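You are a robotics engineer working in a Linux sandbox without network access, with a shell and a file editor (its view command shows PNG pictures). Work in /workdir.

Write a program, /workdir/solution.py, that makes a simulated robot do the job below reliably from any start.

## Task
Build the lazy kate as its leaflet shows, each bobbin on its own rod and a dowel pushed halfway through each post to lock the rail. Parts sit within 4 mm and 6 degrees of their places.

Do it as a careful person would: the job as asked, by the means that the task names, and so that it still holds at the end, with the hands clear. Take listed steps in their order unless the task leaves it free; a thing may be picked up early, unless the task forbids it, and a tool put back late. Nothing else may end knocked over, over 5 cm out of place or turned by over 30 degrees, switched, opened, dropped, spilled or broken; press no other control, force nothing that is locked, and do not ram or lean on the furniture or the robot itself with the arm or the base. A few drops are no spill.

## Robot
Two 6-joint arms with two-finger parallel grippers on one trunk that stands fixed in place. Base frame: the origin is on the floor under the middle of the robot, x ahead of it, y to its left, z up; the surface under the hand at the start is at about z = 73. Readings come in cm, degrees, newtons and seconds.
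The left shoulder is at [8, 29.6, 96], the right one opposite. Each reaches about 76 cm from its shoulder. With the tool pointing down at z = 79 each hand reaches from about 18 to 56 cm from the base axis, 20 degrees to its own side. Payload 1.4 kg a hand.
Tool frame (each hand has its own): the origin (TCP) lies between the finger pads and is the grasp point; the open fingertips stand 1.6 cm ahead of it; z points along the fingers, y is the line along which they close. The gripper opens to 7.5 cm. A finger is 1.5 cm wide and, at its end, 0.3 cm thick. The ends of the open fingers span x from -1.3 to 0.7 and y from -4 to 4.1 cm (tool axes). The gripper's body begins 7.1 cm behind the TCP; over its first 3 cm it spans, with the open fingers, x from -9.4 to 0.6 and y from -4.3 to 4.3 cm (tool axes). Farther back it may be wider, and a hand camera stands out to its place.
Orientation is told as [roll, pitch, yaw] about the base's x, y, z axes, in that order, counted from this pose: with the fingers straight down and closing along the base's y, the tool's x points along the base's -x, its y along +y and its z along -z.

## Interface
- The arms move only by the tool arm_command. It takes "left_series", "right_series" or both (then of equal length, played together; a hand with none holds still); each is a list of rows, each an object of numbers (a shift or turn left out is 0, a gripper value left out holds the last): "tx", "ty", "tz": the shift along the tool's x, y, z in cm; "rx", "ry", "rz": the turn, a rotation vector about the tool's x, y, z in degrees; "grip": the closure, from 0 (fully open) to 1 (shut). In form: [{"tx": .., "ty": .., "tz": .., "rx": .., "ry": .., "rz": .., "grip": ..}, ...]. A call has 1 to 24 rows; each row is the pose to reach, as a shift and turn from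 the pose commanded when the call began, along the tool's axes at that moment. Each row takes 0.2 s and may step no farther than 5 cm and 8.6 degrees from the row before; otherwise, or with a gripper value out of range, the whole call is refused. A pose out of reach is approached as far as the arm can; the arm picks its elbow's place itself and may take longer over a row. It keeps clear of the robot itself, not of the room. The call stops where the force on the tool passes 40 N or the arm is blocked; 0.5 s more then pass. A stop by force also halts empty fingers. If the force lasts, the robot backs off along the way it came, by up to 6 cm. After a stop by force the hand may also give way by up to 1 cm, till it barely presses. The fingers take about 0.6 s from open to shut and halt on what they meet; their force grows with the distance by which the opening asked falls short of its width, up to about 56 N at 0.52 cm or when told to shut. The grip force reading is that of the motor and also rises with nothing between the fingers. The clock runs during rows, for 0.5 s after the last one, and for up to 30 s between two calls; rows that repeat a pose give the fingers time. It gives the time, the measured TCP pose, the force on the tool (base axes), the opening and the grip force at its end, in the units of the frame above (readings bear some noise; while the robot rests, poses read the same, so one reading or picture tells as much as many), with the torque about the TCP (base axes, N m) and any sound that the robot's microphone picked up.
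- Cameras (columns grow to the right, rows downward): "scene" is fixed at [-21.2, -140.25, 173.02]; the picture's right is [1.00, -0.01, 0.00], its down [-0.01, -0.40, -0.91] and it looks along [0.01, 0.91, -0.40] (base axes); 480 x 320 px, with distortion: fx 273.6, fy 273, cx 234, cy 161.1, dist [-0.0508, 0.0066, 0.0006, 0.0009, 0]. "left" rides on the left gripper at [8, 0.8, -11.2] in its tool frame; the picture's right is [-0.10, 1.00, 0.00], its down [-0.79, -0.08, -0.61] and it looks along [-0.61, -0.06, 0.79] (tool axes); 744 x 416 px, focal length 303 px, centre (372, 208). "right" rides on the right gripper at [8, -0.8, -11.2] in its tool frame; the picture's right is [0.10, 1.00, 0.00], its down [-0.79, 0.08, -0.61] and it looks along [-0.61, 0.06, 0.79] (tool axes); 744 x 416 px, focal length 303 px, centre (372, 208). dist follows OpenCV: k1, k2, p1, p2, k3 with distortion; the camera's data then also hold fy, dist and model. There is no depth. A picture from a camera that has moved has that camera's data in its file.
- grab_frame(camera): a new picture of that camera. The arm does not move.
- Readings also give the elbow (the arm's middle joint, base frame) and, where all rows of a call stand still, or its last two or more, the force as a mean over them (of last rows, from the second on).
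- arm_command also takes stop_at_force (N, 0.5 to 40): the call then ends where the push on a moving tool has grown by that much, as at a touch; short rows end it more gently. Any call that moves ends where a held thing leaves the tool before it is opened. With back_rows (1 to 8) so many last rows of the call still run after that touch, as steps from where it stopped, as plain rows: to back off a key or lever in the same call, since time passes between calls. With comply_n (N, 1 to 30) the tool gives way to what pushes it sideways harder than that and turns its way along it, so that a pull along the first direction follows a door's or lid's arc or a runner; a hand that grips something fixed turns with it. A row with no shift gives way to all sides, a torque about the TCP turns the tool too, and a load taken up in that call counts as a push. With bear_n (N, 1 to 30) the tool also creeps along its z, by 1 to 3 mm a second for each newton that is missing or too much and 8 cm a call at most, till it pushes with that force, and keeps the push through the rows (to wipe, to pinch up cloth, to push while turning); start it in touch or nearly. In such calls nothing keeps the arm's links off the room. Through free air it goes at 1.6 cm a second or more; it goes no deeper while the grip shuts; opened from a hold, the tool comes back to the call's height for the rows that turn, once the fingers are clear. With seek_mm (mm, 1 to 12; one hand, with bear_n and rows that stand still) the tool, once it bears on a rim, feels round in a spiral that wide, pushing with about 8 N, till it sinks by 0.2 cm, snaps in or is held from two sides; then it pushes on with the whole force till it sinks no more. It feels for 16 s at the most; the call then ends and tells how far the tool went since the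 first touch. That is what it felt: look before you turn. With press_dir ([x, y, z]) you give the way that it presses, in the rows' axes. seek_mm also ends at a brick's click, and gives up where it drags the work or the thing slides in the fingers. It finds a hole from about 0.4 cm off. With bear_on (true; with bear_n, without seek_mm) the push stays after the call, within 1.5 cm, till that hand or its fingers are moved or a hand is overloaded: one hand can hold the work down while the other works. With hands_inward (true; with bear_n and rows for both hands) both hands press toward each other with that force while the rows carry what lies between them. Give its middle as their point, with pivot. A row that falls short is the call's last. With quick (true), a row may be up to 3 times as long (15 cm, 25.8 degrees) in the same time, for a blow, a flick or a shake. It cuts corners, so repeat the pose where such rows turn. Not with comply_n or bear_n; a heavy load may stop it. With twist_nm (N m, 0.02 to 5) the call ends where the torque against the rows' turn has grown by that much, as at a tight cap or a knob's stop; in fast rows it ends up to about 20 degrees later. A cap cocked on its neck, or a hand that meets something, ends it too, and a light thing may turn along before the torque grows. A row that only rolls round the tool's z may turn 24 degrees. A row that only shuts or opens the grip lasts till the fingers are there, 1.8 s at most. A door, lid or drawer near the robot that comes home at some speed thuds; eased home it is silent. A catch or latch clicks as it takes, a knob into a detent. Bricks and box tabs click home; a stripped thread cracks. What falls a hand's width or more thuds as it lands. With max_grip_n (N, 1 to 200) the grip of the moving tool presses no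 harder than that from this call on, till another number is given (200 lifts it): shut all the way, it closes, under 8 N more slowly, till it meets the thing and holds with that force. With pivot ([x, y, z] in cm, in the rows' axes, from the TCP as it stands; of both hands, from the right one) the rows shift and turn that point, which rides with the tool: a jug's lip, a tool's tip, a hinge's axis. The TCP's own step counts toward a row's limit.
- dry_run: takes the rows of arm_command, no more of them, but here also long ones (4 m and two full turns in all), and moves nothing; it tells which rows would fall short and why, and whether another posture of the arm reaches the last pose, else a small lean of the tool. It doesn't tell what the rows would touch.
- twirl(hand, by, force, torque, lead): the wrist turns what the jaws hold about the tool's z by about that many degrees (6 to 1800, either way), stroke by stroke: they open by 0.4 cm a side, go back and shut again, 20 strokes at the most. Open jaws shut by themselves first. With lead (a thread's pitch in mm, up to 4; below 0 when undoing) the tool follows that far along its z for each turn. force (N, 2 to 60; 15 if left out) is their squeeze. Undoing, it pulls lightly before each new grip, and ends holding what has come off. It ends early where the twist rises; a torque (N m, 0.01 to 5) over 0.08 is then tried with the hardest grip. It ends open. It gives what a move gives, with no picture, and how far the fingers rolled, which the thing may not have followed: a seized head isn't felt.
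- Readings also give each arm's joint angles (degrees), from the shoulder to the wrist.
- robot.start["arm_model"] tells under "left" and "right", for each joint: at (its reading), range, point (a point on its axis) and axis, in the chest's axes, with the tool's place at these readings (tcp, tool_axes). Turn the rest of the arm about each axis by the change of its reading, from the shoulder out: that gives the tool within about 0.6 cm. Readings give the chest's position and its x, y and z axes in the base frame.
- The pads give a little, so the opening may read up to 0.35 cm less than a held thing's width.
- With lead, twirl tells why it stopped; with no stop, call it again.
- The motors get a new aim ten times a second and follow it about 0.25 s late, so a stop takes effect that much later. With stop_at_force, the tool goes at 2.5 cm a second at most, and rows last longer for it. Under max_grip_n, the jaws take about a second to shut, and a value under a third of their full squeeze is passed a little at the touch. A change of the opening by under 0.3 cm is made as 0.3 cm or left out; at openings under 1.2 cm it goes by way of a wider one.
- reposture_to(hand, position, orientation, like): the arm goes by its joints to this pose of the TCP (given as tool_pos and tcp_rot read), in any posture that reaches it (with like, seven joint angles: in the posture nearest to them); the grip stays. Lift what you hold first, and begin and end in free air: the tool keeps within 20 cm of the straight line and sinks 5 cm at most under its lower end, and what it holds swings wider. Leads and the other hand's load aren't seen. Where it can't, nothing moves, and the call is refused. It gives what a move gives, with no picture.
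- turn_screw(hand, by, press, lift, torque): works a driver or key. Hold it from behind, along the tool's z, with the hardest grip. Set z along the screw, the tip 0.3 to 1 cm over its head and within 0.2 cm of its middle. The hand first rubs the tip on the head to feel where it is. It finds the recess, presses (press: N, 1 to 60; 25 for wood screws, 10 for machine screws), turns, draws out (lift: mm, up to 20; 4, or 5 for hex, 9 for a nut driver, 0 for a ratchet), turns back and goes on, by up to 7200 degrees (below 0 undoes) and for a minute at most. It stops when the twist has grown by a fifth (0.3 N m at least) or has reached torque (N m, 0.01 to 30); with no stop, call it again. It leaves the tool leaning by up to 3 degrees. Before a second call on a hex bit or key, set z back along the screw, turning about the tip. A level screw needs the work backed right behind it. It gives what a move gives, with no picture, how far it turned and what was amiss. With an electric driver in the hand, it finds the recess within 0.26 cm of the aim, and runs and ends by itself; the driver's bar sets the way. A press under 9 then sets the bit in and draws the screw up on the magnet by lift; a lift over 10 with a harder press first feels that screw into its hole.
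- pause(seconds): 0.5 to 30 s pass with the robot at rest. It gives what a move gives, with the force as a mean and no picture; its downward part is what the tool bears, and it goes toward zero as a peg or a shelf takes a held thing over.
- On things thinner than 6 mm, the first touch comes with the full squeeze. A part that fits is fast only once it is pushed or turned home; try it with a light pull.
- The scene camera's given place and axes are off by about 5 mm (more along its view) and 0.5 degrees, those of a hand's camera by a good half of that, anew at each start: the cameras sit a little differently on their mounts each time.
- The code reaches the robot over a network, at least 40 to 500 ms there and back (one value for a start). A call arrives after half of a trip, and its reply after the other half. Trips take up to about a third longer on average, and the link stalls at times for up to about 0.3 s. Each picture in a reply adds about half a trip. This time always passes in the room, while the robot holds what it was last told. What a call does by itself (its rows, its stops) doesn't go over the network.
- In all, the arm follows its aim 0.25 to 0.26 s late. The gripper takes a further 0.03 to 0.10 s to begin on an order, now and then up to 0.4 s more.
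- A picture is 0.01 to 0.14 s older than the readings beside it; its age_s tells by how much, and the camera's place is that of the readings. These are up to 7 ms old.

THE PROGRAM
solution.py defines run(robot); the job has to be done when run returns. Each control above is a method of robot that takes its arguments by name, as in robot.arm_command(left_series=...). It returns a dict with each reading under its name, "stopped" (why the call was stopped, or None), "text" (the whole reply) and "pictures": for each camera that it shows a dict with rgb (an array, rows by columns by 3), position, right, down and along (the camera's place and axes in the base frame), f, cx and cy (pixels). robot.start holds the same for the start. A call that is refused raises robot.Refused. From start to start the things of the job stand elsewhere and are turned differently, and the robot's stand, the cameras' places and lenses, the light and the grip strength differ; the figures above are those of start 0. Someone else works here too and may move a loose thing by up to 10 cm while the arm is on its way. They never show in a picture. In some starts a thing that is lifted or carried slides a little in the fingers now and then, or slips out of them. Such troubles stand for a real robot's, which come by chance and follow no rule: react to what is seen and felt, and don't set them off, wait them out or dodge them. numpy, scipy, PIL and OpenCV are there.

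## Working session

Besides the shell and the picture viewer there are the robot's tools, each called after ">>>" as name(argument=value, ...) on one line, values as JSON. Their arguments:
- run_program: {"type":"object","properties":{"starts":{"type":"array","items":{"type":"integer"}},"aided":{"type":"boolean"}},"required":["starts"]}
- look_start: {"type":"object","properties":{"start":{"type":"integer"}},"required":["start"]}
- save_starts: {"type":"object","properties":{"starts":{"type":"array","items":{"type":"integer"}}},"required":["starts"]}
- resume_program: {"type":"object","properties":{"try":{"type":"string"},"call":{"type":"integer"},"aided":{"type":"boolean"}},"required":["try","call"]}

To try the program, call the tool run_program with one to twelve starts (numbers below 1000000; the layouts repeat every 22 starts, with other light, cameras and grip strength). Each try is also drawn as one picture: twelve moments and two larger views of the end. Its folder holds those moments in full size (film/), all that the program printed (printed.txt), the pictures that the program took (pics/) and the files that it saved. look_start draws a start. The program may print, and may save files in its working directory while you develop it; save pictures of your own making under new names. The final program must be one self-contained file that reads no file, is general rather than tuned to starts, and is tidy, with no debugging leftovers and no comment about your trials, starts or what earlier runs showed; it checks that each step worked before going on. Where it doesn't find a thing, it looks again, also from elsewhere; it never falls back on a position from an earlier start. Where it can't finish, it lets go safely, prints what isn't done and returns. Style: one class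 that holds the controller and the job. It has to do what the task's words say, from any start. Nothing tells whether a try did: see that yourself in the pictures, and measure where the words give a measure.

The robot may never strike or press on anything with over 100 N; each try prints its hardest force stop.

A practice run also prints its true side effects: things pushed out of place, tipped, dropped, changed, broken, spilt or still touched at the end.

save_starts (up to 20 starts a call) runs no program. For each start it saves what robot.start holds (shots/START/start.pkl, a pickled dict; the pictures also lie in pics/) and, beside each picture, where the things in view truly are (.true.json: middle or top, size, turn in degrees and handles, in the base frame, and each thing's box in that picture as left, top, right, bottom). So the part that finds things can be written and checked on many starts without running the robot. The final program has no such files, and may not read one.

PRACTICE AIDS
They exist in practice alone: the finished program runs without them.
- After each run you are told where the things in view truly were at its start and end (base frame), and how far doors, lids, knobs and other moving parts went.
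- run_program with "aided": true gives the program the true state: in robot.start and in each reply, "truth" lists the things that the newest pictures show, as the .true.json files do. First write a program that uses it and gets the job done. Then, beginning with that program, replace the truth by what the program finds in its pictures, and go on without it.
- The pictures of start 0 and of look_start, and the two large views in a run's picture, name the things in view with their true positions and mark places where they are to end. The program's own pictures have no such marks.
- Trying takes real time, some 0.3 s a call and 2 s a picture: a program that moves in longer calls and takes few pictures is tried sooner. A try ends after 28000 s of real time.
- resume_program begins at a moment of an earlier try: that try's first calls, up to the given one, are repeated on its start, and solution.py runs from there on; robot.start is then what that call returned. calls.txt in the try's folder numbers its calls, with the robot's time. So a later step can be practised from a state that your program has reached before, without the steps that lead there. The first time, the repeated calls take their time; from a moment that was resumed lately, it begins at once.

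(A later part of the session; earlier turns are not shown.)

>>> run_program(starts=[23,26,27,30,31,35,36,37,38,39,42,44], aided=true)

```text
start 23: the program ran to its end; ended at 1146 s after 701 calls; force stops 0; side effects: none; picture: runs/026_start23/film.png
truly, at the start (base frame, cm): steel bobbin rod middle [56.5, 40.0, 81.4], turned -90.0 degrees; leather brake washer middle [36.5, 41.0, 74.9], turned -90.0 degrees; red plying bobbin middle [29.1, -38.8, 78.9], turned 120.0 degrees; steel bobbin rod middle [56.5, 33.5, 81.4], turned -90.0 degrees; leather brake washer middle [36.5, 33.5, 74.9], turned -90.0 degrees; yellow plying bobbin middle [64.8, -25.1, 78.9], turned 23.0 degrees; steel bobbin rod middle [56.5, 27.0, 81.4], turned -90.0 degrees; leather brake washer middle [36.5, 26.0, 74.9], turned -90.0 degrees; blue plying bobbin middle [58.6, -8.7, 78.9], turned -38.0 degrees; end post middle [46.5, 38.0, 82.3], turned -90.0 degrees; locking dowel middle [34.0, -21.0, 75.4], turned -90.0 degrees; end post middle [46.5, 29.0, 82.3], turned -90.0 degrees; locking dowel middle [34.0, -27.0, 75.4], turned -90.0 degrees; top rail middle [35.2, 6.0, 74.9], turned -101.0 degrees; wooden yarn guide middle [56.5, -34.0, 78.3], turned -90.0 degrees; black tension peg middle [60.1, -37.8, 76.2], turned -129.0 degrees
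truly, at the end (base frame, cm): steel bobbin rod middle [47.7, 10.1, 81.9], turned -101.0 degrees; red plying bobbin middle [47.8, 10.1, 81.8], turned -89.0 degrees; steel bobbin rod middle [47.7, 3.0, 81.9], turned -120.0 degrees; yellow plying bobbin middle [47.8, 3.1, 81.8], turned 46.0 degrees; steel bobbin rod middle [47.7, -4.0, 81.9], turned -124.0 degrees; blue plying bobbin middle [47.7, -3.9, 81.8], turned 4.0 degrees; end post middle [47.8, 15.8, 82.7], turned -90.0 degrees; locking dowel middle [47.8, -9.8, 89.1], turned -91.0 degrees; end post middle [47.7, -9.7, 82.7], turned -91.0 degrees; locking dowel middle [47.7, 15.9, 89.1], turned -90.0 degrees; top rail middle [47.7, 3.1, 88.1], turned -90.0 degrees; wooden yarn guide middle [42.8, -0.4, 78.9], turned -89.0 degrees; black tension peg middle [43.1, 13.1, 77.0], turned -159.0 degrees; lazy kate base middle [46.5, 3.0, 75.1], turned -90.0 degrees
The lazy kate is built.
calls 701 real 1095 cpu 139

start 26: the program ran to its end; ended at 1019 s after 667 calls; force stops 0; side effects: none; picture: runs/026_start26/film.png
truly, at the start (base frame, cm): leather brake washer middle [31.5, 46.0, 74.9], turned -90.0 degrees; red plying bobbin middle [60.0, -24.0, 78.9], turned 136.0 degrees; leather brake washer middle [31.5, 38.5, 74.9], turned -90.0 degrees; yellow plying bobbin middle [41.1, -32.2, 78.9], turned 87.0 degrees; steel bobbin rod middle [51.5, 32.0, 81.4], turned -90.0 degrees; leather brake washer middle [31.5, 31.0, 74.9], turned -90.0 degrees; blue plying bobbin middle [49.3, -16.2, 78.9], turned 136.0 degrees; end post middle [41.5, 43.0, 82.3], turned -90.0 degrees; locking dowel middle [29.0, -16.0, 75.4], turned -90.0 degrees; end post middle [41.5, 34.0, 82.3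], turned -90.0 degrees; locking dowel middle [29.0, -22.0, 75.4], turned -90.0 degrees; top rail middle [23.2, 8.7, 74.5], turned 93.0 degrees; wooden yarn guide middle [51.5, -29.0, 78.3], turned -90.0 degrees; black tension peg middle [59.1, -33.8, 76.2], turned -47.0 degrees; lazy kate base middle [41.5, 8.0, 75.1], turned -90.0 degrees; blue work board middle [50.5, 8.0, 74.9], turned -90.0 degrees
truly, at the end (base frame, cm): steel bobbin rod middle [42.8, 14.9, 81.9], turned -101.0 degrees; red plying bobbin middle [42.8, 14.9, 81.8], turned -140.0 degrees; steel bobbin rod middle [42.7, 8.0, 81.9], turned -136.0 degrees; yellow plying bobbin middle [42.7, 7.9, 81.8], turned 153.0 degrees; steel bobbin rod middle [42.7, 1.0, 81.9], turned -134.0 degrees; blue plying bobbin middle [42.7, 1.0, 81.8], turned -168.0 degrees; end post middle [42.8, 20.8, 82.7], turned -90.0 degrees; locking dowel middle [42.7, -4.8, 89.1], turned -90.0 degrees; end post middle [42.8, -4.8, 82.7], turned -90.0 degrees; locking dowel middle [42.8, 20.7, 89.1], turned -90.0 degrees; top rail middle [42.8, 7.9, 88.1], turned 90.0 degrees; wooden yarn guide middle [37.9, 4.5, 78.9], turned -90.0 degrees; black tension peg middle [38.0, 18.0, 77.0], turned -64.0 degrees; lazy kate base middle [41.5, 8.0, 75.1], turned -90.0 degrees; blue work board middle [50.5, 8.0, 74.9], turned -90.0 degrees
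The lazy kate is built.
calls 667 real 995 cpu 133

start 27: the program ran to its end; ended at 1086 s after 678 calls; force stops 0; side effects: none; picture: runs/026_start27/film.png
truly, at the start (base frame, cm): steel bobbin rod middle [56.5, 35.0, 81.4], turned -90.0 degrees; leather brake washer middle [36.5, 36.0, 74.9], turned -90.0 degrees; red plying bobbin middle [48.6, -53.1, 75.7], turned 174.0 degrees; steel bobbin rod middle [56.5, 28.5, 81.4], turned -90.0 degrees; leather brake washer middle [36.5, 28.5, 74.9], turned -90.0 degrees; yellow plying bobbin middle [62.6, -40.5, 78.9], turned 1.0 degrees; steel bobbin rod middle [56.5, 22.0, 81.4], turned -90.0 degrees; leather brake washer middle [36.5, 21.0, 74.9], turned -90.0 degrees; blue plying bobbin middle [59.0, -12.7, 78.9], turned -14.0 degrees; end post middle [46.5, 33.0, 82.3], turned -90.0 degrees; locking dowel middle [34.0, -26.0, 75.4], turned -90.0 degrees; end post middle [46.5, 24.0, 82.3], turned -90.0 degrees; locking dowel middle [34.0, -32.0, 75.4], turned -90.0 degrees; top rail middle [29.9, -6.4, 74.9], turned -100.0 degrees; wooden yarn guide middle [56.5, -39.0, 78.3], turned -90.0 degrees; black tension peg middle [66.1, -32.3, 76.2], turned -3.0 degrees
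truly, at the end (base frame, cm): steel bobbin rod middle [47.8, 4.9, 81.9], turned -78.0 degrees; red plying bobbin middle [47.8, 4.9, 81.8], turned -172.0 degrees; steel bobbin rod middle [47.7, -2.0, 81.9], turned -136.0 degrees; yellow plying bobbin middle [47.7, -2.0, 81.8], turned 10.0 degrees; steel bobbin rod middle [47.8, -9.1, 81.9], turned -123.0 degrees; blue plying bobbin middle [47.8, -9.1, 81.8], turned 16.0 degrees; end post middle [47.8, 10.8, 82.7], turned -91.0 degrees; locking dowel middle [47.7, -14.8, 89.1], turned -90.0 degrees; end post middle [47.8, -14.8, 82.7], turned -90.0 degrees; locking dowel middle [47.8, 10.8, 89.1], turned -90.0 degrees; top rail middle [47.8, -2.0, 88.1], turned -90.0 degrees; wooden yarn guide middle [42.9, -5.5, 78.9], turned -89.0 degrees; black tension peg middle [43.0, 7.9, 77.0], turned 24.0 degrees
The lazy kate is built.
calls 678 real 1022 cpu 133

start 30: the program ran to its end; ended at 1135 s after 675 calls; force stops 0; side effects: none; picture: runs/026_start30/film.png
truly, at the start (base frame, cm): steel bobbin rod middle [56.5, 30.0, 81.4], turned -90.0 degrees; leather brake washer middle [36.5, 31.0, 74.9], turned -90.0 degrees; red plying bobbin middle [55.2, -58.8, 75.7], turned 5.0 degrees; leather brake washer middle [36.5, 23.5, 74.9], turned -90.0 degrees; yellow plying bobbin middle [60.1, -17.8, 78.9], turned 84.0 degrees; steel bobbin rod middle [56.5, 17.0, 81.4], turned -90.0 degrees; leather brake washer middle [36.5, 16.0, 74.9], turned -90.0 degrees; blue plying bobbin middle [46.6, -29.2, 78.9], turned -80.0 degrees; end post middle [46.5, 28.0, 82.3], turned -90.0 degrees; locking dowel middle [34.0, -31.0, 75.4], turned -90.0 degrees; end post middle [46.5, 19.0,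 82.3], turned -90.0 degrees; locking dowel middle [34.0, -37.0, 75.4], turned -90.0 degrees; top rail middle [34.1, -11.7, 75.1], turned 77.0 degrees; wooden yarn guide middle [56.5, -44.0, 78.3], turned -90.0 degrees; lazy kate base middle [46.5, -7.0, 75.1], turned -90.0 degrees; drop spindle middle [-5.3, 72.4, 108.4], turned -90.0 degrees
truly, at the end (base frame, cm): steel bobbin rod middle [47.7, 0.0, 81.9], turned -76.0 degrees; red plying bobbin middle [47.8, 0.0, 81.8], turned 7.0 degrees; steel bobbin rod middle [47.8, -7.0, 81.9], turned -135.0 degrees; yellow plying bobbin middle [47.8, -7.0, 81.8], turned 41.0 degrees; steel bobbin rod middle [47.7, -14.0, 81.9], turned -123.0 degrees; blue plying bobbin middle [47.7, -14.0, 81.8], turned -4.0 degrees; end post middle [47.8, 5.8, 82.7], turned -90.0 degrees; locking dowel middle [47.9, -19.8, 89.1], turned -90.0 degrees; end post middle [47.8, -19.8, 82.7], turned -90.0 degrees; locking dowel middle [47.8, 5.8, 89.1], turned -90.0 degrees; top rail middle [47.7, -7.0, 88.1], turned 90.0 degrees; wooden yarn guide middle [42.9, -10.5, 78.9], turned -89.0 degrees; black tension peg middle [43.0, 2.9, 77.0], turned -63.0 degrees; lazy kate base middle [46.6, -7.0, 75.1], turned -90.0 degrees
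The lazy kate is built.
calls 675 real 1057 cpu 128

start 31: the program ran to its end; ended at 1285 s after 708 calls; force stops 0; side effects: none; picture: runs/026_start31/film.png
truly, at the start (base frame, cm): steel bobbin rod middle [51.5, 40.0, 81.4], turned -90.0 degrees; leather brake washer middle [31.5, 41.0, 74.9], turned -90.0 degrees; red plying bobbin middle [43.2, -31.1, 78.9], turned 169.0 degrees; steel bobbin rod middle [51.5, 33.5, 81.4], turned -90.0 degrees; leather brake washer middle [31.5, 33.5, 74.9], turned -90.0 degrees; yellow plying bobbin middle [61.0, -23.2, 78.9], turned 142.0 degrees; steel bobbin rod middle [51.5, 27.0, 81.4], turned -90.0 degrees; leather brake washer middle [31.5, 26.0, 74.9], turned -90.0 degrees; blue plying bobbin middle [24.1, -34.3, 78.9], turned -25.0 degrees; end post middle [41.5, 38.0, 82.3], turned -90.0 degrees; locking dowel middle [29.0, -21.0, 75.4], turned -90.0 degrees; end post middle [41.5, 29.0, 82.3], turned -90.0 degrees; locking dowel middle [29.0, -27.0, 75.4], turned -90.0 degrees; top rail middle [26.6, 6.4, 75.3], turned 90.0 degrees; wooden yarn guide middle [51.5, -34.0, 78.3], turned -90.0 degrees; black tension peg middle [32.1, -3.2, 76.2], turned 124.0 degrees
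truly, at the end (base frame, cm): steel bobbin rod middle [42.7, 9.9, 81.9], turned -89.0 degrees; red plying bobbin middle [42.7, 10.0, 81.8], turned -133.0 degrees; steel bobbin rod middle [42.7, 2.9, 81.9], turned -120.0 degrees; yellow plying bobbin middle [42.7, 2.9, 81.8], turned -175.0 degrees; steel bobbin rod middle [42.7, -4.0, 81.9], turned -134.0 degrees; blue plying bobbin middle [42.8, -4.0, 81.8], turned 146.0 degrees; end post middle [42.8, 15.8, 82.7], turned -90.0 degrees; locking dowel middle [42.7, -9.9, 89.1], turned -91.0 degrees; end post middle [42.7, -9.8, 82.7], turned -91.0 degrees; locking dowel middle [42.9, 15.8, 89.1], turned -90.0 degrees; top rail middle [42.7, 2.9, 88.1], turned 90.0 degrees; wooden yarn guide middle [42.9, -33.6, 74.6], turned -90.0 degrees; black tension peg middle [38.1, 12.9, 77.0], turned -178.0 degrees; lazy kate base middle [41.5, 2.9, 75.1], turned -90.0 degrees
Stopped because no hand can get at the guide. Not fitted: guide
calls 708 real 1116 cpu 148

start 35: the program ran to its end; ended at 1058 s after 650 calls; force stops 0; side effects: none; picture: runs/026_start35/film.png
truly, at the start (base frame, cm): steel bobbin rod middle [56.5, 40.0, 81.4], turned -90.0 degrees; leather brake washer middle [36.5, 41.0, 74.9], turned -90.0 degrees; red plying bobbin middle [44.0, -33.0, 78.9], turned -94.0 degrees; steel bobbin rod middle [56.5, 33.5, 81.4], turned -90.0 degrees; leather brake washer middle [36.5, 33.5, 74.9], turned -90.0 degrees; yellow plying bobbin middle [34.1, -47.5, 75.7], turned -12.0 degrees; steel bobbin rod middle [56.5, 27.0, 81.4], turned -90.0 degrees; leather brake washer middle [36.5, 26.0, 74.9], turned -90.0 degrees; blue plying bobbin middle [63.1, -35.9, 78.9],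 turned -88.0 degrees; end post middle [46.5, 38.0, 82.3], turned -90.0 degrees; locking dowel middle [34.0, -21.0, 75.4], turned -90.0 degrees; end post middle [46.5, 29.0, 82.3], turned -90.0 degrees; locking dowel middle [34.0, -27.0, 75.4], turned -90.0 degrees; top rail middle [32.5, 3.0, 75.3], turned -90.0 degrees; wooden yarn guide middle [56.5, -34.0, 78.3], turned -90.0 degrees; black tension peg middle [27.5, -19.1, 76.2], turned -44.0 degrees
truly, at the end (base frame, cm): steel bobbin rod middle [47.8, 9.9, 81.9], turned -101.0 degrees; red plying bobbin middle [47.8, 9.9, 81.8], turned -42.0 degrees; steel bobbin rod middle [47.8, 3.0, 81.9], turned -109.0 degrees; yellow plying bobbin middle [47.8, 3.0, 81.8], turned 163.0 degrees; steel bobbin rod middle [47.7, -4.1, 81.9], turned -133.0 degrees; blue plying bobbin middle [47.8, -4.1, 81.8], turned -13.0 degrees; end post middle [47.8, 15.8, 82.7], turned -89.0 degrees; locking dowel middle [47.8, -9.8, 89.1], turned -90.0 degrees; end post middle [47.8, -9.9, 82.7], turned -90.0 degrees; locking dowel middle [47.7, 15.8, 89.1], turned -89.0 degrees; top rail middle [47.8, 3.0, 88.1], turned -90.0 degrees; wooden yarn guide middle [42.8, -0.6, 78.9], turned -89.0 degrees; black tension peg middle [43.1, 13.0, 77.0], turned 9.0 degrees
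The lazy kate is built.
calls 650 real 1001 cpu 133

start 36: the program ran to its end; ended at 1123 s after 636 calls; force stops 0; side effects: none; picture: runs/026_start36/film.png
truly, at the start (base frame, cm): steel bobbin rod middle [51.5, 30.0, 81.4], turned -90.0 degrees; leather brake washer middle [31.5, 31.0, 74.9], turned -90.0 degrees; red plying bobbin middle [39.7, -46.7, 78.9], turned -23.0 degrees; leather brake washer middle [31.5, 23.5, 74.9], turned -90.0 degrees; yellow plying bobbin middle [43.9, -31.7, 78.9], turned -123.0 degrees; steel bobbin rod middle [51.5, 17.0, 81.4], turned -90.0 degrees; leather brake washer middle [31.5, 16.0, 74.9], turned -90.0 degrees; blue plying bobbin middle [23.4, -42.3, 78.9], turned 179.0 degrees; end post middle [41.5, 28.0, 82.3], turned -90.0 degrees; locking dowel middle [29.0, -31.0, 75.4], turned -90.0 degrees; end post middle [41.5, 19.0, 82.3], turned -90.0 degrees; locking dowel middle [29.0, -37.0, 75.4], turned -90.0 degrees; top rail middle [27.5, -7.0, 75.3], turned -90.0 degrees; wooden yarn guide middle [51.5, -44.0, 78.3], turned -90.0 degrees; black tension peg middle [58.2, -43.5, 76.2], turned 167.0 degrees; lazy kate base middle [41.5, -7.0, 75.1], turned -90.0 degrees
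truly, at the end (base frame, cm): steel bobbin rod middle [42.8, 0.0, 81.9], turned -78.0 degrees; red plying bobbin middle [42.8, 0.0, 81.8], turned 64.0 degrees; steel bobbin rod middle [42.8, -7.0, 81.9], turned -135.0 degrees; yellow plying bobbin middle [42.8, -6.9, 81.8], turned -75.0 degrees; steel bobbin rod middle [42.7, -14.0, 81.9], turned -121.0 degrees; blue plying bobbin middle [42.7, -14.0, 81.8], turned -12.0 degrees; end post middle [42.8, 5.8, 82.7], turned -90.0 degrees; locking dowel middle [42.7, -19.8, 89.1], turned -89.0 degrees; end post middle [42.8, -19.8, 82.7], turned -90.0 degrees; locking dowel middle [42.7, 5.8, 89.1], turned -90.0 degrees; top rail middle [42.8, -7.0, 88.1], turned -90.0 degrees; wooden yarn guide middle [37.9, -10.5, 78.9], turned -89.0 degrees; black tension peg middle [38.1, 3.0, 77.0], turned -103.0 degrees; lazy kate base middle [41.5, -7.0, 75.1], turned -90.0 degrees
The lazy kate is built.
calls 636 real 1016 cpu 125

start 37: the program ran to its end; ended at 1074 s after 701 calls; force stops 0; side effects: none; picture: runs/026_start37/film.png
truly, at the start (base frame, cm): steel bobbin rod middle [56.5, 35.0, 81.4], turned -90.0 degrees; leather brake washer middle [36.5, 36.0, 74.9], turned -90.0 degrees; red plying bobbin middle [58.4, -29.8, 78.9], turned 9.0 degrees; steel bobbin rod middle [56.5, 28.5, 81.4], turned -90.0 degrees; leather brake washer middle [36.5, 28.5, 74.9], turned -90.0 degrees; yellow plying bobbin middle [59.8, -17.1, 78.9], turned 79.0 degrees; steel bobbin rod middle [56.5, 22.0, 81.4], turned -90.0 degrees; leather brake washer middle [36.5, 21.0, 74.9], turned -90.0 degrees; blue plying bobbin middle [50.5, -28.8, 78.9], turned -2.0 degrees; end post middle [46.5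, 33.0, 82.3], turned -90.0 degrees; locking dowel middle [34.0, -26.0, 75.4], turned -90.0 degrees; end post middle [46.5, 24.0, 82.3], turned -90.0 degrees; locking dowel middle [34.0, -32.0, 75.4], turned -90.0 degrees; top rail middle [29.3, -6.2, 74.9], turned -91.0 degrees; wooden yarn guide middle [56.5, -39.0, 78.3], turned -90.0 degrees; black tension peg middle [32.5, -36.7, 76.2], turned 16.0 degrees
truly, at the end (base frame, cm): steel bobbin rod middle [47.8, 5.0, 81.9], turned -77.0 degrees; red plying bobbin middle [47.8, 5.0, 81.8], turned 81.0 degrees; steel bobbin rod middle [47.8, -2.0, 81.9], turned -142.0 degrees; yellow plying bobbin middle [47.9, -2.0, 81.8], turned 113.0 degrees; steel bobbin rod middle [47.8, -9.0, 81.9], turned -124.0 degrees; blue plying bobbin middle [47.9, -9.0, 81.8], turned 75.0 degrees; end post middle [47.8, 10.8, 82.7], turned -90.0 degrees; locking dowel middle [47.8, -14.9, 89.1], turned -91.0 degrees; end post middle [47.8, -14.9, 82.7], turned -90.0 degrees; locking dowel middle [47.9, 10.8, 89.1], turned -90.0 degrees; top rail middle [47.8, -2.0, 88.1], turned -90.0 degrees; wooden yarn guide middle [42.9, -5.5, 78.9], turned -90.0 degrees; black tension peg middle [43.1, 8.0, 77.0], turned 91.0 degrees
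The lazy kate is built.
calls 701 real 1093 cpu 142

start 38: the program ran to its end; ended at 1145 s after 652 calls; force stops 0; side effects: none; picture: runs/026_start38/film.png
truly, at the start (base frame, cm): steel bobbin rod middle [56.5, 35.0, 81.4], turned -90.0 degrees; leather brake washer middle [36.5, 36.0, 74.9], turned -90.0 degrees; red plying bobbin middle [29.4, -39.4, 78.9], turned -36.0 degrees; steel bobbin rod middle [56.5, 28.5, 81.4], turned -90.0 degrees; leather brake washer middle [36.5, 28.5, 74.9], turned -90.0 degrees; yellow plying bobbin middle [44.2, -30.0, 78.9], turned 166.0 degrees; steel bobbin rod middle [56.5, 22.0, 81.4], turned -90.0 degrees; leather brake washer middle [36.5, 21.0, 74.9], turned -90.0 degrees; blue plying bobbin middle [46.9, -54.0, 75.7], turned 0.0 degrees; end post middle [46.5, 33.0, 82.3], turned -90.0 degrees; locking dowel middle [34.0, -26.0, 75.4], turned -90.0 degrees; end post middle [46.5, 24.0, 82.3], turned -90.0 degrees; locking dowel middle [34.0, -32.0, 75.4], turned -90.0 degrees; top rail middle [32.5, -2.0, 75.3], turned -90.0 degrees; wooden yarn guide middle [56.5, -39.0, 78.3], turned -90.0 degrees; black tension peg middle [58.7, -43.8, 76.2], turned -86.0 degrees
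truly, at the end (base frame, cm): steel bobbin rod middle [47.8, 4.9, 81.9], turned -76.0 degrees; red plying bobbin middle [47.7, 4.9, 81.8], turned 112.0 degrees; steel bobbin rod middle [47.8, -2.0, 81.9], turned -122.0 degrees; yellow plying bobbin middle [47.8, -2.1, 81.8], turned -150.0 degrees; steel bobbin rod middle [47.8, -9.0, 81.9], turned -122.0 degrees; leather brake washer middle [47.7, -9.0, 76.5], turned -136.0 degrees; blue plying bobbin middle [47.8, -9.0, 81.8], turned -126.0 degrees; end post middle [47.8, 10.7, 82.7], turned -90.0 degrees; locking dowel middle [47.6, -14.8, 89.1], turned -93.0 degrees; end post middle [47.8, -14.8, 82.7], turned -90.0 degrees; locking dowel middle [47.7, 10.8, 89.1], turned -90.0 degrees; top rail middle [47.8, -2.1, 88.1], turned -90.0 degrees; wooden yarn guide middle [42.9, -5.5, 78.9], turned -90.0 degrees; black tension peg middle [43.1, 8.0, 77.0], turned -72.0 degrees
The lazy kate is built.
calls 652 real 1032 cpu 125

start 39: the program ran to its end; ended at 1070 s after 678 calls; force stops 0; side effects: none; picture: runs/026_start39/film.png
truly, at the start (base frame, cm): steel bobbin rod middle [51.5, 45.0, 81.4], turned -90.0 degrees; leather brake washer middle [31.5, 46.0, 74.9], turned -90.0 degrees; red plying bobbin middle [44.7, -26.0, 78.9], turned 45.0 degrees; leather brake washer middle [31.5, 38.5, 74.9], turned -90.0 degrees; yellow plying bobbin middle [52.9, -14.8, 78.9], turned 176.0 degrees; steel bobbin rod middle [51.5, 32.0, 81.4], turned -90.0 degrees; leather brake washer middle [31.5, 31.0, 74.9], turned -90.0 degrees; blue plying bobbin middle [61.3, -24.1, 78.9], turned -36.0 degrees; end post middle [41.5, 43.0, 82.3], turned -90.0 degrees; locking dowel middle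 [29.0, -16.0, 75.4], turned -90.0 degrees; end post middle [41.5, 34.0, 82.3], turned -90.0 degrees; locking dowel middle [29.0, -22.0, 75.4], turned -90.0 degrees; top rail middle [27.6, 4.2, 75.1], turned -111.0 degrees; wooden yarn guide middle [51.5, -29.0, 78.3], turned -90.0 degrees; black tension peg middle [33.0, -50.5, 74.1], turned -12.0 degrees; lazy kate base middle [41.5, 8.0, 75.1], turned -90.0 degrees
truly, at the end (base frame, cm): steel bobbin rod middle [42.7, 15.0, 81.9], turned -103.0 degrees; red plying bobbin middle [42.7, 15.0, 81.8], turned 107.0 degrees; steel bobbin rod middle [42.7, 8.0, 81.9], turned -131.0 degrees; yellow plying bobbin middle [42.7, 8.0, 81.8], turned -132.0 degrees; steel bobbin rod middle [42.7, 1.0, 81.9], turned -124.0 degrees; blue plying bobbin middle [42.7, 1.0, 81.8], turned 37.0 degrees; end post middle [42.7, 20.9, 82.7], turned -90.0 degrees; locking dowel middle [42.8, -4.8, 89.1], turned -90.0 degrees; end post middle [42.7, -4.8, 82.7], turned -90.0 degrees; locking dowel middle [42.7, 20.9, 89.1], turned -90.0 degrees; top rail middle [42.7, 8.0, 88.1], turned -90.0 degrees; wooden yarn guide middle [37.8, 4.5, 78.9], turned -89.0 degrees; black tension peg middle [38.0, 18.0, 77.0], turned 15.0 degrees; lazy kate base middle [41.5, 8.0, 75.1], turned -90.0 degrees; blue work board middle [50.5, 8.0, 74.9], turned -90.0 degrees
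The lazy kate is built.
calls 678 real 1048 cpu 132

start 42: the program ran to its end; ended at 1040 s after 639 calls; force stops 0; side effects: none; picture: runs/026_start42/film.png
truly, at the start (base frame, cm): steel bobbin rod middle [56.5, 45.0, 81.4], turned -90.0 degrees; leather brake washer middle [36.5, 46.0, 74.9], turned -90.0 degrees; red plying bobbin middle [35.3, -11.2, 78.9], turned -93.0 degrees; steel bobbin rod middle [56.5, 38.5, 81.4], turned -90.0 degrees; yellow plying bobbin middle [64.1, -25.8, 78.9], turned 23.0 degrees; leather brake washer middle [36.5, 31.0, 74.9], turned -90.0 degrees; blue plying bobbin middle [46.8, -14.6, 78.9], turned -68.0 degrees; end post middle [46.5, 43.0, 82.3], turned -90.0 degrees; locking dowel middle [34.0, -16.0, 75.4], turned -90.0 degrees; end post middle [46.5, 34.0, 82.3], turned -90.0 degrees; locking dowel middle [34.0, -22.0, 75.4], turned -90.0 degrees; top rail middle [36.9, 8.5, 74.5], turned 93.0 degrees; wooden yarn guide middle [56.5, -29.0, 78.3], turned -90.0 degrees; drop spindle middle [-5.3, 87.4, 108.4], turned -90.0 degrees; bobbin of grey yarn middle [-1.9, 82.4, 77.9], turned 30.0 degrees
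truly, at the end (base frame, cm): steel bobbin rod middle [47.8, 15.0, 81.9], turned -102.0 degrees; red plying bobbin middle [47.7, 15.1, 81.8], turned -96.0 degrees; steel bobbin rod middle [47.8, 8.0, 81.9], turned -137.0 degrees; yellow plying bobbin middle [47.8, 8.0, 81.8], turned 13.0 degrees; steel bobbin rod middle [47.8, 1.0, 81.9], turned -123.0 degrees; blue plying bobbin middle [47.8, 1.0, 81.8], turned -8.0 degrees; end post middle [47.8, 20.9, 82.7], turned -90.0 degrees; locking dowel middle [47.7, -4.8, 89.1], turned -90.0 degrees; end post middle [47.8, -4.8, 82.7], turned -90.0 degrees; locking dowel middle [47.8, 20.9, 89.1], turned -90.0 degrees; top rail middle [47.8, 8.0, 88.1], turned 90.0 degrees; wooden yarn guide middle [42.9, 4.5, 78.9], turned -90.0 degrees; black tension peg middle [43.1, 18.1, 77.0], turned -93.0 degrees; lazy kate base middle [46.6, 8.0, 75.1], turned -90.0 degrees
The lazy kate is built.
calls 639 real 1074 cpu 126

start 44: the program ran to its end; ended at 449 s after 222 calls; force stops 0; side effects: none; picture: runs/026_start44/film.png
truly, at the start (base frame, cm): steel bobbin rod middle [56.5, 45.0, 81.4], turned -90.0 degrees; leather brake washer middle [36.5, 46.0, 74.9], turned -90.0 degrees; red plying bobbin middle [66.3, -20.8, 78.9], turned -77.0 degrees; steel bobbin rod middle [56.5, 38.5, 81.4], turned -90.0 degrees; leather brake washer middle [36.5, 38.5, 74.9], turned -90.0 degrees; yellow plying bobbin middle [59.4, -11.7, 78.9], turned 57.0 degrees; steel bobbin rod middle [56.5, 32.0, 81.4], turned -90.0 degrees; leather brake washer middle [36.5, 31.0, 74.9], turned -90.0 degrees; blue plying bobbin middle [50.0, -17.8, 78.9], turned 162.0 degrees; end post middle [46.5, 43.0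, 82.3], turned -90.0 degrees; locking dowel middle [34.0, -16.0, 75.4], turned -90.0 degrees; end post middle [46.5, 34.0, 82.3], turned -90.0 degrees; locking dowel middle [34.0, -22.0, 75.4], turned -90.0 degrees; top rail middle [32.5, 8.0, 75.3], turned -90.0 degrees; wooden yarn guide middle [56.5, -29.0, 78.3], turned -90.0 degrees; black tension peg middle [44.3, -31.5, 76.2], turned 7.0 degrees
truly, at the end (base frame, cm): steel bobbin rod middle [56.5, 45.0, 81.4], turned -90.0 degrees; red plying bobbin middle [66.3, -20.8, 78.9], turned -77.0 degrees; steel bobbin rod middle [56.5, 38.5, 81.4], turned -90.0 degrees; yellow plying bobbin middle [59.4, -11.7, 78.9], turned 57.0 degrees; steel bobbin rod middle [55.1, -1.2, 76.0], turned -101.0 degrees; leather brake washer middle [36.5, 31.0, 74.9], turned -90.0 degrees; blue plying bobbin middle [50.0, -17.8, 78.9], turned 162.0 degrees; end post middle [47.7, 20.8, 82.7], turned -89.0 degrees; locking dowel middle [34.0, -16.0, 75.4], turned -90.0 degrees; end post middle [47.7, -4.8, 82.7], turned -89.0 degrees; locking dowel middle [34.0, -22.0, 75.4], turned -90.0 degrees; top rail middle [32.5, 8.0, 75.3], turned -90.0 degrees; wooden yarn guide middle [56.5, -29.0, 78.3], turned -90.0 degrees; black tension peg middle [44.3, -31.5, 76.2], turned 7.0 degrees; lazy kate base middle [46.5, 8.0, 75.1], turned -90.0 degrees
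Stopped because no hand can get at the rod. Not fitted: rod, rod, rod, washer, washer, washer, yellow bobbin, blue bobbin, red bobbin, rail, dowel, dowel, peg, guide
calls 222 real 322 cpu 57
```

```bash
cd /workdir && n=$(grep -n "STEP guide" runs/026_start31/notes.txt | cut -d: -f1); tail -n +$n runs/026_start31/notes.txt | grep -v -E "anchor|route|steady" | cut -c1-250 | head -90
```

```text
[605] STEP guide ck_605.pkl t=1099.2 cpu=120
[605] PLAN guide right 9.2 grip [0.  0.  5.5] toolz [ 0.77  0.   -0.64] drop 0.0 stop None
[606] t=1105.1 right n=18  tool=[  5.89 -36.81   9.31] F=[-1.9, 0.6, 2.0] gap=1.34 
[607] t=1106.3 right n=1 {'max_grip_n': 200} tool=[  5.9  -36.86   9.32] F=[-2.4, 1.3, 1.1] gap=3.66 
[608] sight guide True 0.86 59 [ 0.08 -0.01  0.01 -0.06 -0.2   0.16]
[609] t=1108.7 right n=5  tool=[  8.08 -37.14   7.34] F=[-2.2, -0.6, 0.3] gap=3.66 
[610] sight guide True 0.79 62 [ 0.24  0.01  0.08 -0.35 -0.05  0.58]
[611] t=1111.3 right n=6 {'stop_at_force': 15} tool=[ 10.17 -36.95   5.75] F=[-2.7, 0.1, 1.3] gap=3.66 
[611] miss [-0.07 -0.03  0.03]
[612] t=1112.5 right n=1 {'max_grip_n': 200} tool=[ 10.25 -36.94   5.76] F=[-3.1, -0.2, -0.2] gap=1.68 
[613] t=1114.6 right n=6  tool=[ 10.16 -36.9    8.5 ] F=[-0.8, -0.3, -1.8] gap=1.68 
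[614] held own guide True 0.89 64 [-0.06  0.03  0.06  0.13  0.43  0.44]
[614] PLAN guide right 4.2 grip [ 0.04 -0.02  5.43] toolz [ 0.77 -0.   -0.64] drop 0.0 stop None
[615] t=1118.4 right n=24  tool=[  3.58 -31.43  27.5 ] F=[0.6, 0.4, 0.7] gap=0.0 STOP stopped in row 9 (right hand): the held thing left the tool; the commanded pose is now the measured one heard: thud | stopped in row 9 (right hand): the held thing 
[616] TROUBLE the guide slipped in the right hand
[616] AGAIN guide 
[617] t=1123.9 right n=11  tool=[-14.81 -10.11  18.84] F=[-1.9, -2.8, -1.1] gap=0.0 
[618] detect guide  0.18 22 -9.3 False 6.0 [ 10.92 -37.16   4.5 ] [ 0.03 -0.07 -0.73]
[618] detect guide  0.84 32 7.3 True 6.0 [  1.81 -36.58   0.67] [-0.26  0.22  0.13]
[618] detect guide  0.82 28 6.0 True 6.0 [  1.22 -36.4    0.79] [ 0.05 -0.15 -9.43]
[618] detect guide  0.96 28 9.3 True 6.0 [  1.38 -36.52   0.71] [-0.17  0.56 -1.02]
[618] detect guide  0.82 28 6.1 True 6.0 [  1.18 -36.37   0.81] [ 0.   -0.03  0.33]
[618] detect guide tilted 0.77 31 -0.9 True 6.0 [  1.78 -36.56   0.69] [-2.07  0.88 -0.73]
[618] detect guide tilted 0.79 29 -0.5 True 6.0 [  0.2  -35.91   1.18] [18.9  -2.22 -1.88]
[618] detect guide tilted 0.96 28 4.3 True 6.0 [  1.43 -36.54   0.69] [-0.77  0.87 -1.37]
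[619] t=1127.9 right n=11  tool=[ -1.36 -35.51  15.91] F=[-3.1, 0.0, -0.5] gap=0.0 
[620] detect guide  0.98 45 15.4 True 6.0 [  1.4  -36.61   0.59] [-1.05  0.23  1.37]
[620] detect guide  0.0 40 -24.0 True 6.0 [-11.57 -56.76   0.  ] [0. 0. 0.]
[620] detect guide  0.0 40 -24.0 True 6.0 [-11.49 -57.13  -0.21] [ 0.  0. -0.]
[620] detect guide  0.0 40 -24.0 True 6.0 [-11.54 -57.07   0.  ] [0. 0. 0.]
[620] detect guide  0.0 38 -22.8 True 6.0 [-11.56 -57.28  -0.21] [0. 0. 0.]
[620] detect guide  0.98 43 14.5 True 6.0 [  1.39 -36.61   0.6 ] [-1.12  0.17  0.37]
[620] detect guide  0.37 46 -10.8 True 6.0 [  1.3  -36.63   0.91] [0.09 0.07 2.84]
[620] detect guide  0.0 0 -0.0 True 6.0 [ 23.02 -15.64   0.9 ] [0. 0. 0.]
[620] detect guide tilted 0.0 40 -31.6 True 6.0 [-11.57 -56.76  -0.  ] [0. 0. 0.]
[620] detect guide tilted 0.0 40 -31.6 True 6.0 [-11.49 -57.13  -0.21] [-0.  0. -0.]
[620] detect guide tilted 0.0 40 -31.6 True 6.0 [-11.54 -57.07  -0.  ] [0. 0. 0.]
[621] t=1132.0 right n=10  tool=[ -5.67 -38.61  14.18] F=[2.5, -1.1, 0.0] gap=0.0 
[622] detect guide  1.0 41 14.5 True 6.0 [  1.47 -36.53   0.59] [0.61 1.14 0.9 ]
[622] detect guide  0.52 46 -4.7 True 6.0 [  0.79 -36.77   0.93] [ 0.51 -0.49 -0.49]
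[622] detect guide  1.0 41 14.6 True 6.0 [  1.44 -36.54   0.61] [0.65 1.01 1.2 ]
[622] detect guide  0.5 50 -6.7 True 6.0 [  1.74 -36.59   0.83] [-0.3   1.07 -3.44]
[622] detect guide  0.78 49 7.6 True 6.0 [  1.93 -36.53   0.59] [0.44 0.49 0.88]
[622] detect guide tilted 0.91 44 5.4 True 6.0 [  1.11 -36.65   0.99] [-15.06   3.45   1.97]
[622] detect guide tilted 1.0 42 8.9 True 6.0 [  1.41 -36.57   0.72] [1.55 2.5  1.48]
[622] detect guide tilted 0.76 49 -1.3 True 6.0 [  1.56 -36.65   1.01] [-14.68   4.09   2.17]
[622] TROUBLE no hand can get at the guide
[622] AGAIN guide 
[623] t=1136.1 right n=10  tool=[-14.8  -14.06  18.74] F=[1.3, 0.5, -0.8] gap=0.0 
[624] detect guide  0.96 28 9.6 True 6.0 [  1.36 -36.54   0.7 ] [-0.19  0.38 -1.93]
[624] detect guide  0.81 31 6.2 True 6.0 [  1.72 -36.4    0.83] [-0.13 -0.04  1.79]
[624] detect guide  0.81 31 5.5 True 6.0 [  1.79 -36.59   0.66] [-0.21  0.56  0.  ]
[624] detect guide  0.96 28 9.6 True 6.0 [  1.3  -36.5    0.73] [-0.24  0.32 -0.65]
[624] detect guide  0.89 27 7.3 True 6.0 [  1.09 -36.38   0.82] [-0.13  0.31 -9.77]
[624] detect guide tilted 0.75 32 -1.7 True 6.0 [  1.58 -36.31   0.9 ] [12.46  0.11  0.01]
[624] detect guide tilted 0.84 31 1.1 True 6.0 [  1.72 -36.53   0.7 ] [-4.11  1.49 -1.19]
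[624] detect guide tilted 0.96 27 4.0 True 6.0 [  1.33 -36.51   0.72] [-1.63  0.72 -0.99]
[625] t=1138.7 right n=5  tool=[ -6.86 -20.2   18.5 ] F=[-2.4, -0.7, -1.3] gap=0.0 
[626] detect guide  1.0 32 11.3 True 6.0 [  1.42 -36.61   0.65] [-0.15  1.01  0.17]
[626] detect guide  0.82 40 7.0 True 6.0 [  1.69 -36.35   0.98] [1.11 0.77 0.18]
[626] detect guide  0.82 34 5.5 True 6.0 [  0.85 -36.33   1.02] [1.32 0.37 0.25]
[626] detect guide  0.87 38 9.6 True 6.0 [  1.75 -36.61   0.65] [0.05 0.43 0.36]
[626] detect guide  1.0 32 11.2 True 6.0 [  1.42 -36.61   0.65] [-0.17  1.03 -0.53]
[626] detect guide  0.0 0 -0.0 True 6.0 [ 32.6  -10.27   0.9 ] [0. 0. 0.]
[626] detect guide  0.0 0 -0.0 True 6.0 [ 32.56 -10.62   0.9 ] [0. 0. 0.]
[626] detect guide  0.0 0 -0.0 True 6.0 [ 32.98 -10.56   0.69] [0. 0. 0.]
[626] detect guide tilted 0.79 38 -0.1 True 6.0 [  1.67 -36.46   0.85] [9.94 0.22 0.71]
[626] detect guide tilted 0.83 35 1.1 True 6.0 [  0.55 -36.16   1.25] [ 5.38 -5.85  5.48]
[626] detect guide tilted 0.87 38 2.9 True 6.0 [  1.72 -36.59   0.68] [-0.16  0.91  0.04]
[627] t=1142.1 right n=8  tool=[ -1.63 -37.77  15.82] F=[-3.9, 0.3, -0.4] gap=0.0 
[628] detect guide  0.95 43 13.2 True 6.0 [  1.37 -36.55   0.62] [1.3  0.25 1.4 ]
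[628] detect guide  0.95 43 13.2 True 6.0 [  1.36 -36.55   0.63] [1.29 0.22 0.92]
[628] detect guide  0.33 45 -12.4 True 6.0 [  1.06 -36.61   0.92] [-0.17  0.19 -3.82]
[628] detect guide  0.79 48 7.6 True 6.0 [  1.78 -36.53   0.56] [0.93 0.52 0.95]
[628] detect guide  0.35 49 -13.2 True 6.0 [  1.75 -36.58   0.88] [ 0.02  0.52 -3.88]
[628] detect guide  0.67 18 0.9 False 6.0 [  6.99 -62.53  -0.17] [ 0.01  0.17 -0.08]
[628] detect guide  0.69 16 1.3 True 6.0 [  5.16 -62.36  -0.  ] [-0.    0.05  0.29]
[628] detect guide  0.79 14 2.5 True 6.0 [  4.58 -62.37  -0.02] [0.   0.04 0.67]
[628] detect guide tilted 0.98 44 8.4 True 6.0 [  1.39 -36.57   0.78] [2.94 3.28 1.19]
[628] detect guide tilted 0.79 48 0.5 True 6.0 [  1.16 -36.59   0.88] [-15.2    1.56   1.18]
[628] detect guide tilted 0.84 49 2.7 True 6.0 [  1.73 -36.54   0.6 ] [1.76 1.83 1.14]
[628] TROUBLE no hand can get at the guide
[628] AGAIN guide 
[629] t=1146.4 right n=11  tool=[-15.17 -14.28  18.94] F=[-0.4, 0.1, 0.0] gap=0.0 
[630] detect guide  0.96 27 9.2 True 6.0 [  1.42 -36.6    0.66] [ 0.08  0.37 -1.58]
[630] detect guide  0.81 31 6.1 True 6.0 [  1.66 -36.41   0.84] [ 0.06 -0.17  1.54]
[630] detect guide  0.84 32 6.7 True 6.0 [  1.82 -36.64   0.63] [ 0.04  0.7  -0.93]
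[630] detect guide  0.96 27 9.2 True 6.0 [  1.41 -36.59   0.67] [ 0.08  0.4  -0.72]
[630] detect guide  0.85 27 6.1 True 6.0 [  1.06 -36.4    0.82] [-0.32  0.32 -9.85]
[630] detect guide tilted 0.77 31 -0.9 True 6.0 [  1.6  -36.41   0.84] [19.64  1.07 -1.91]
```

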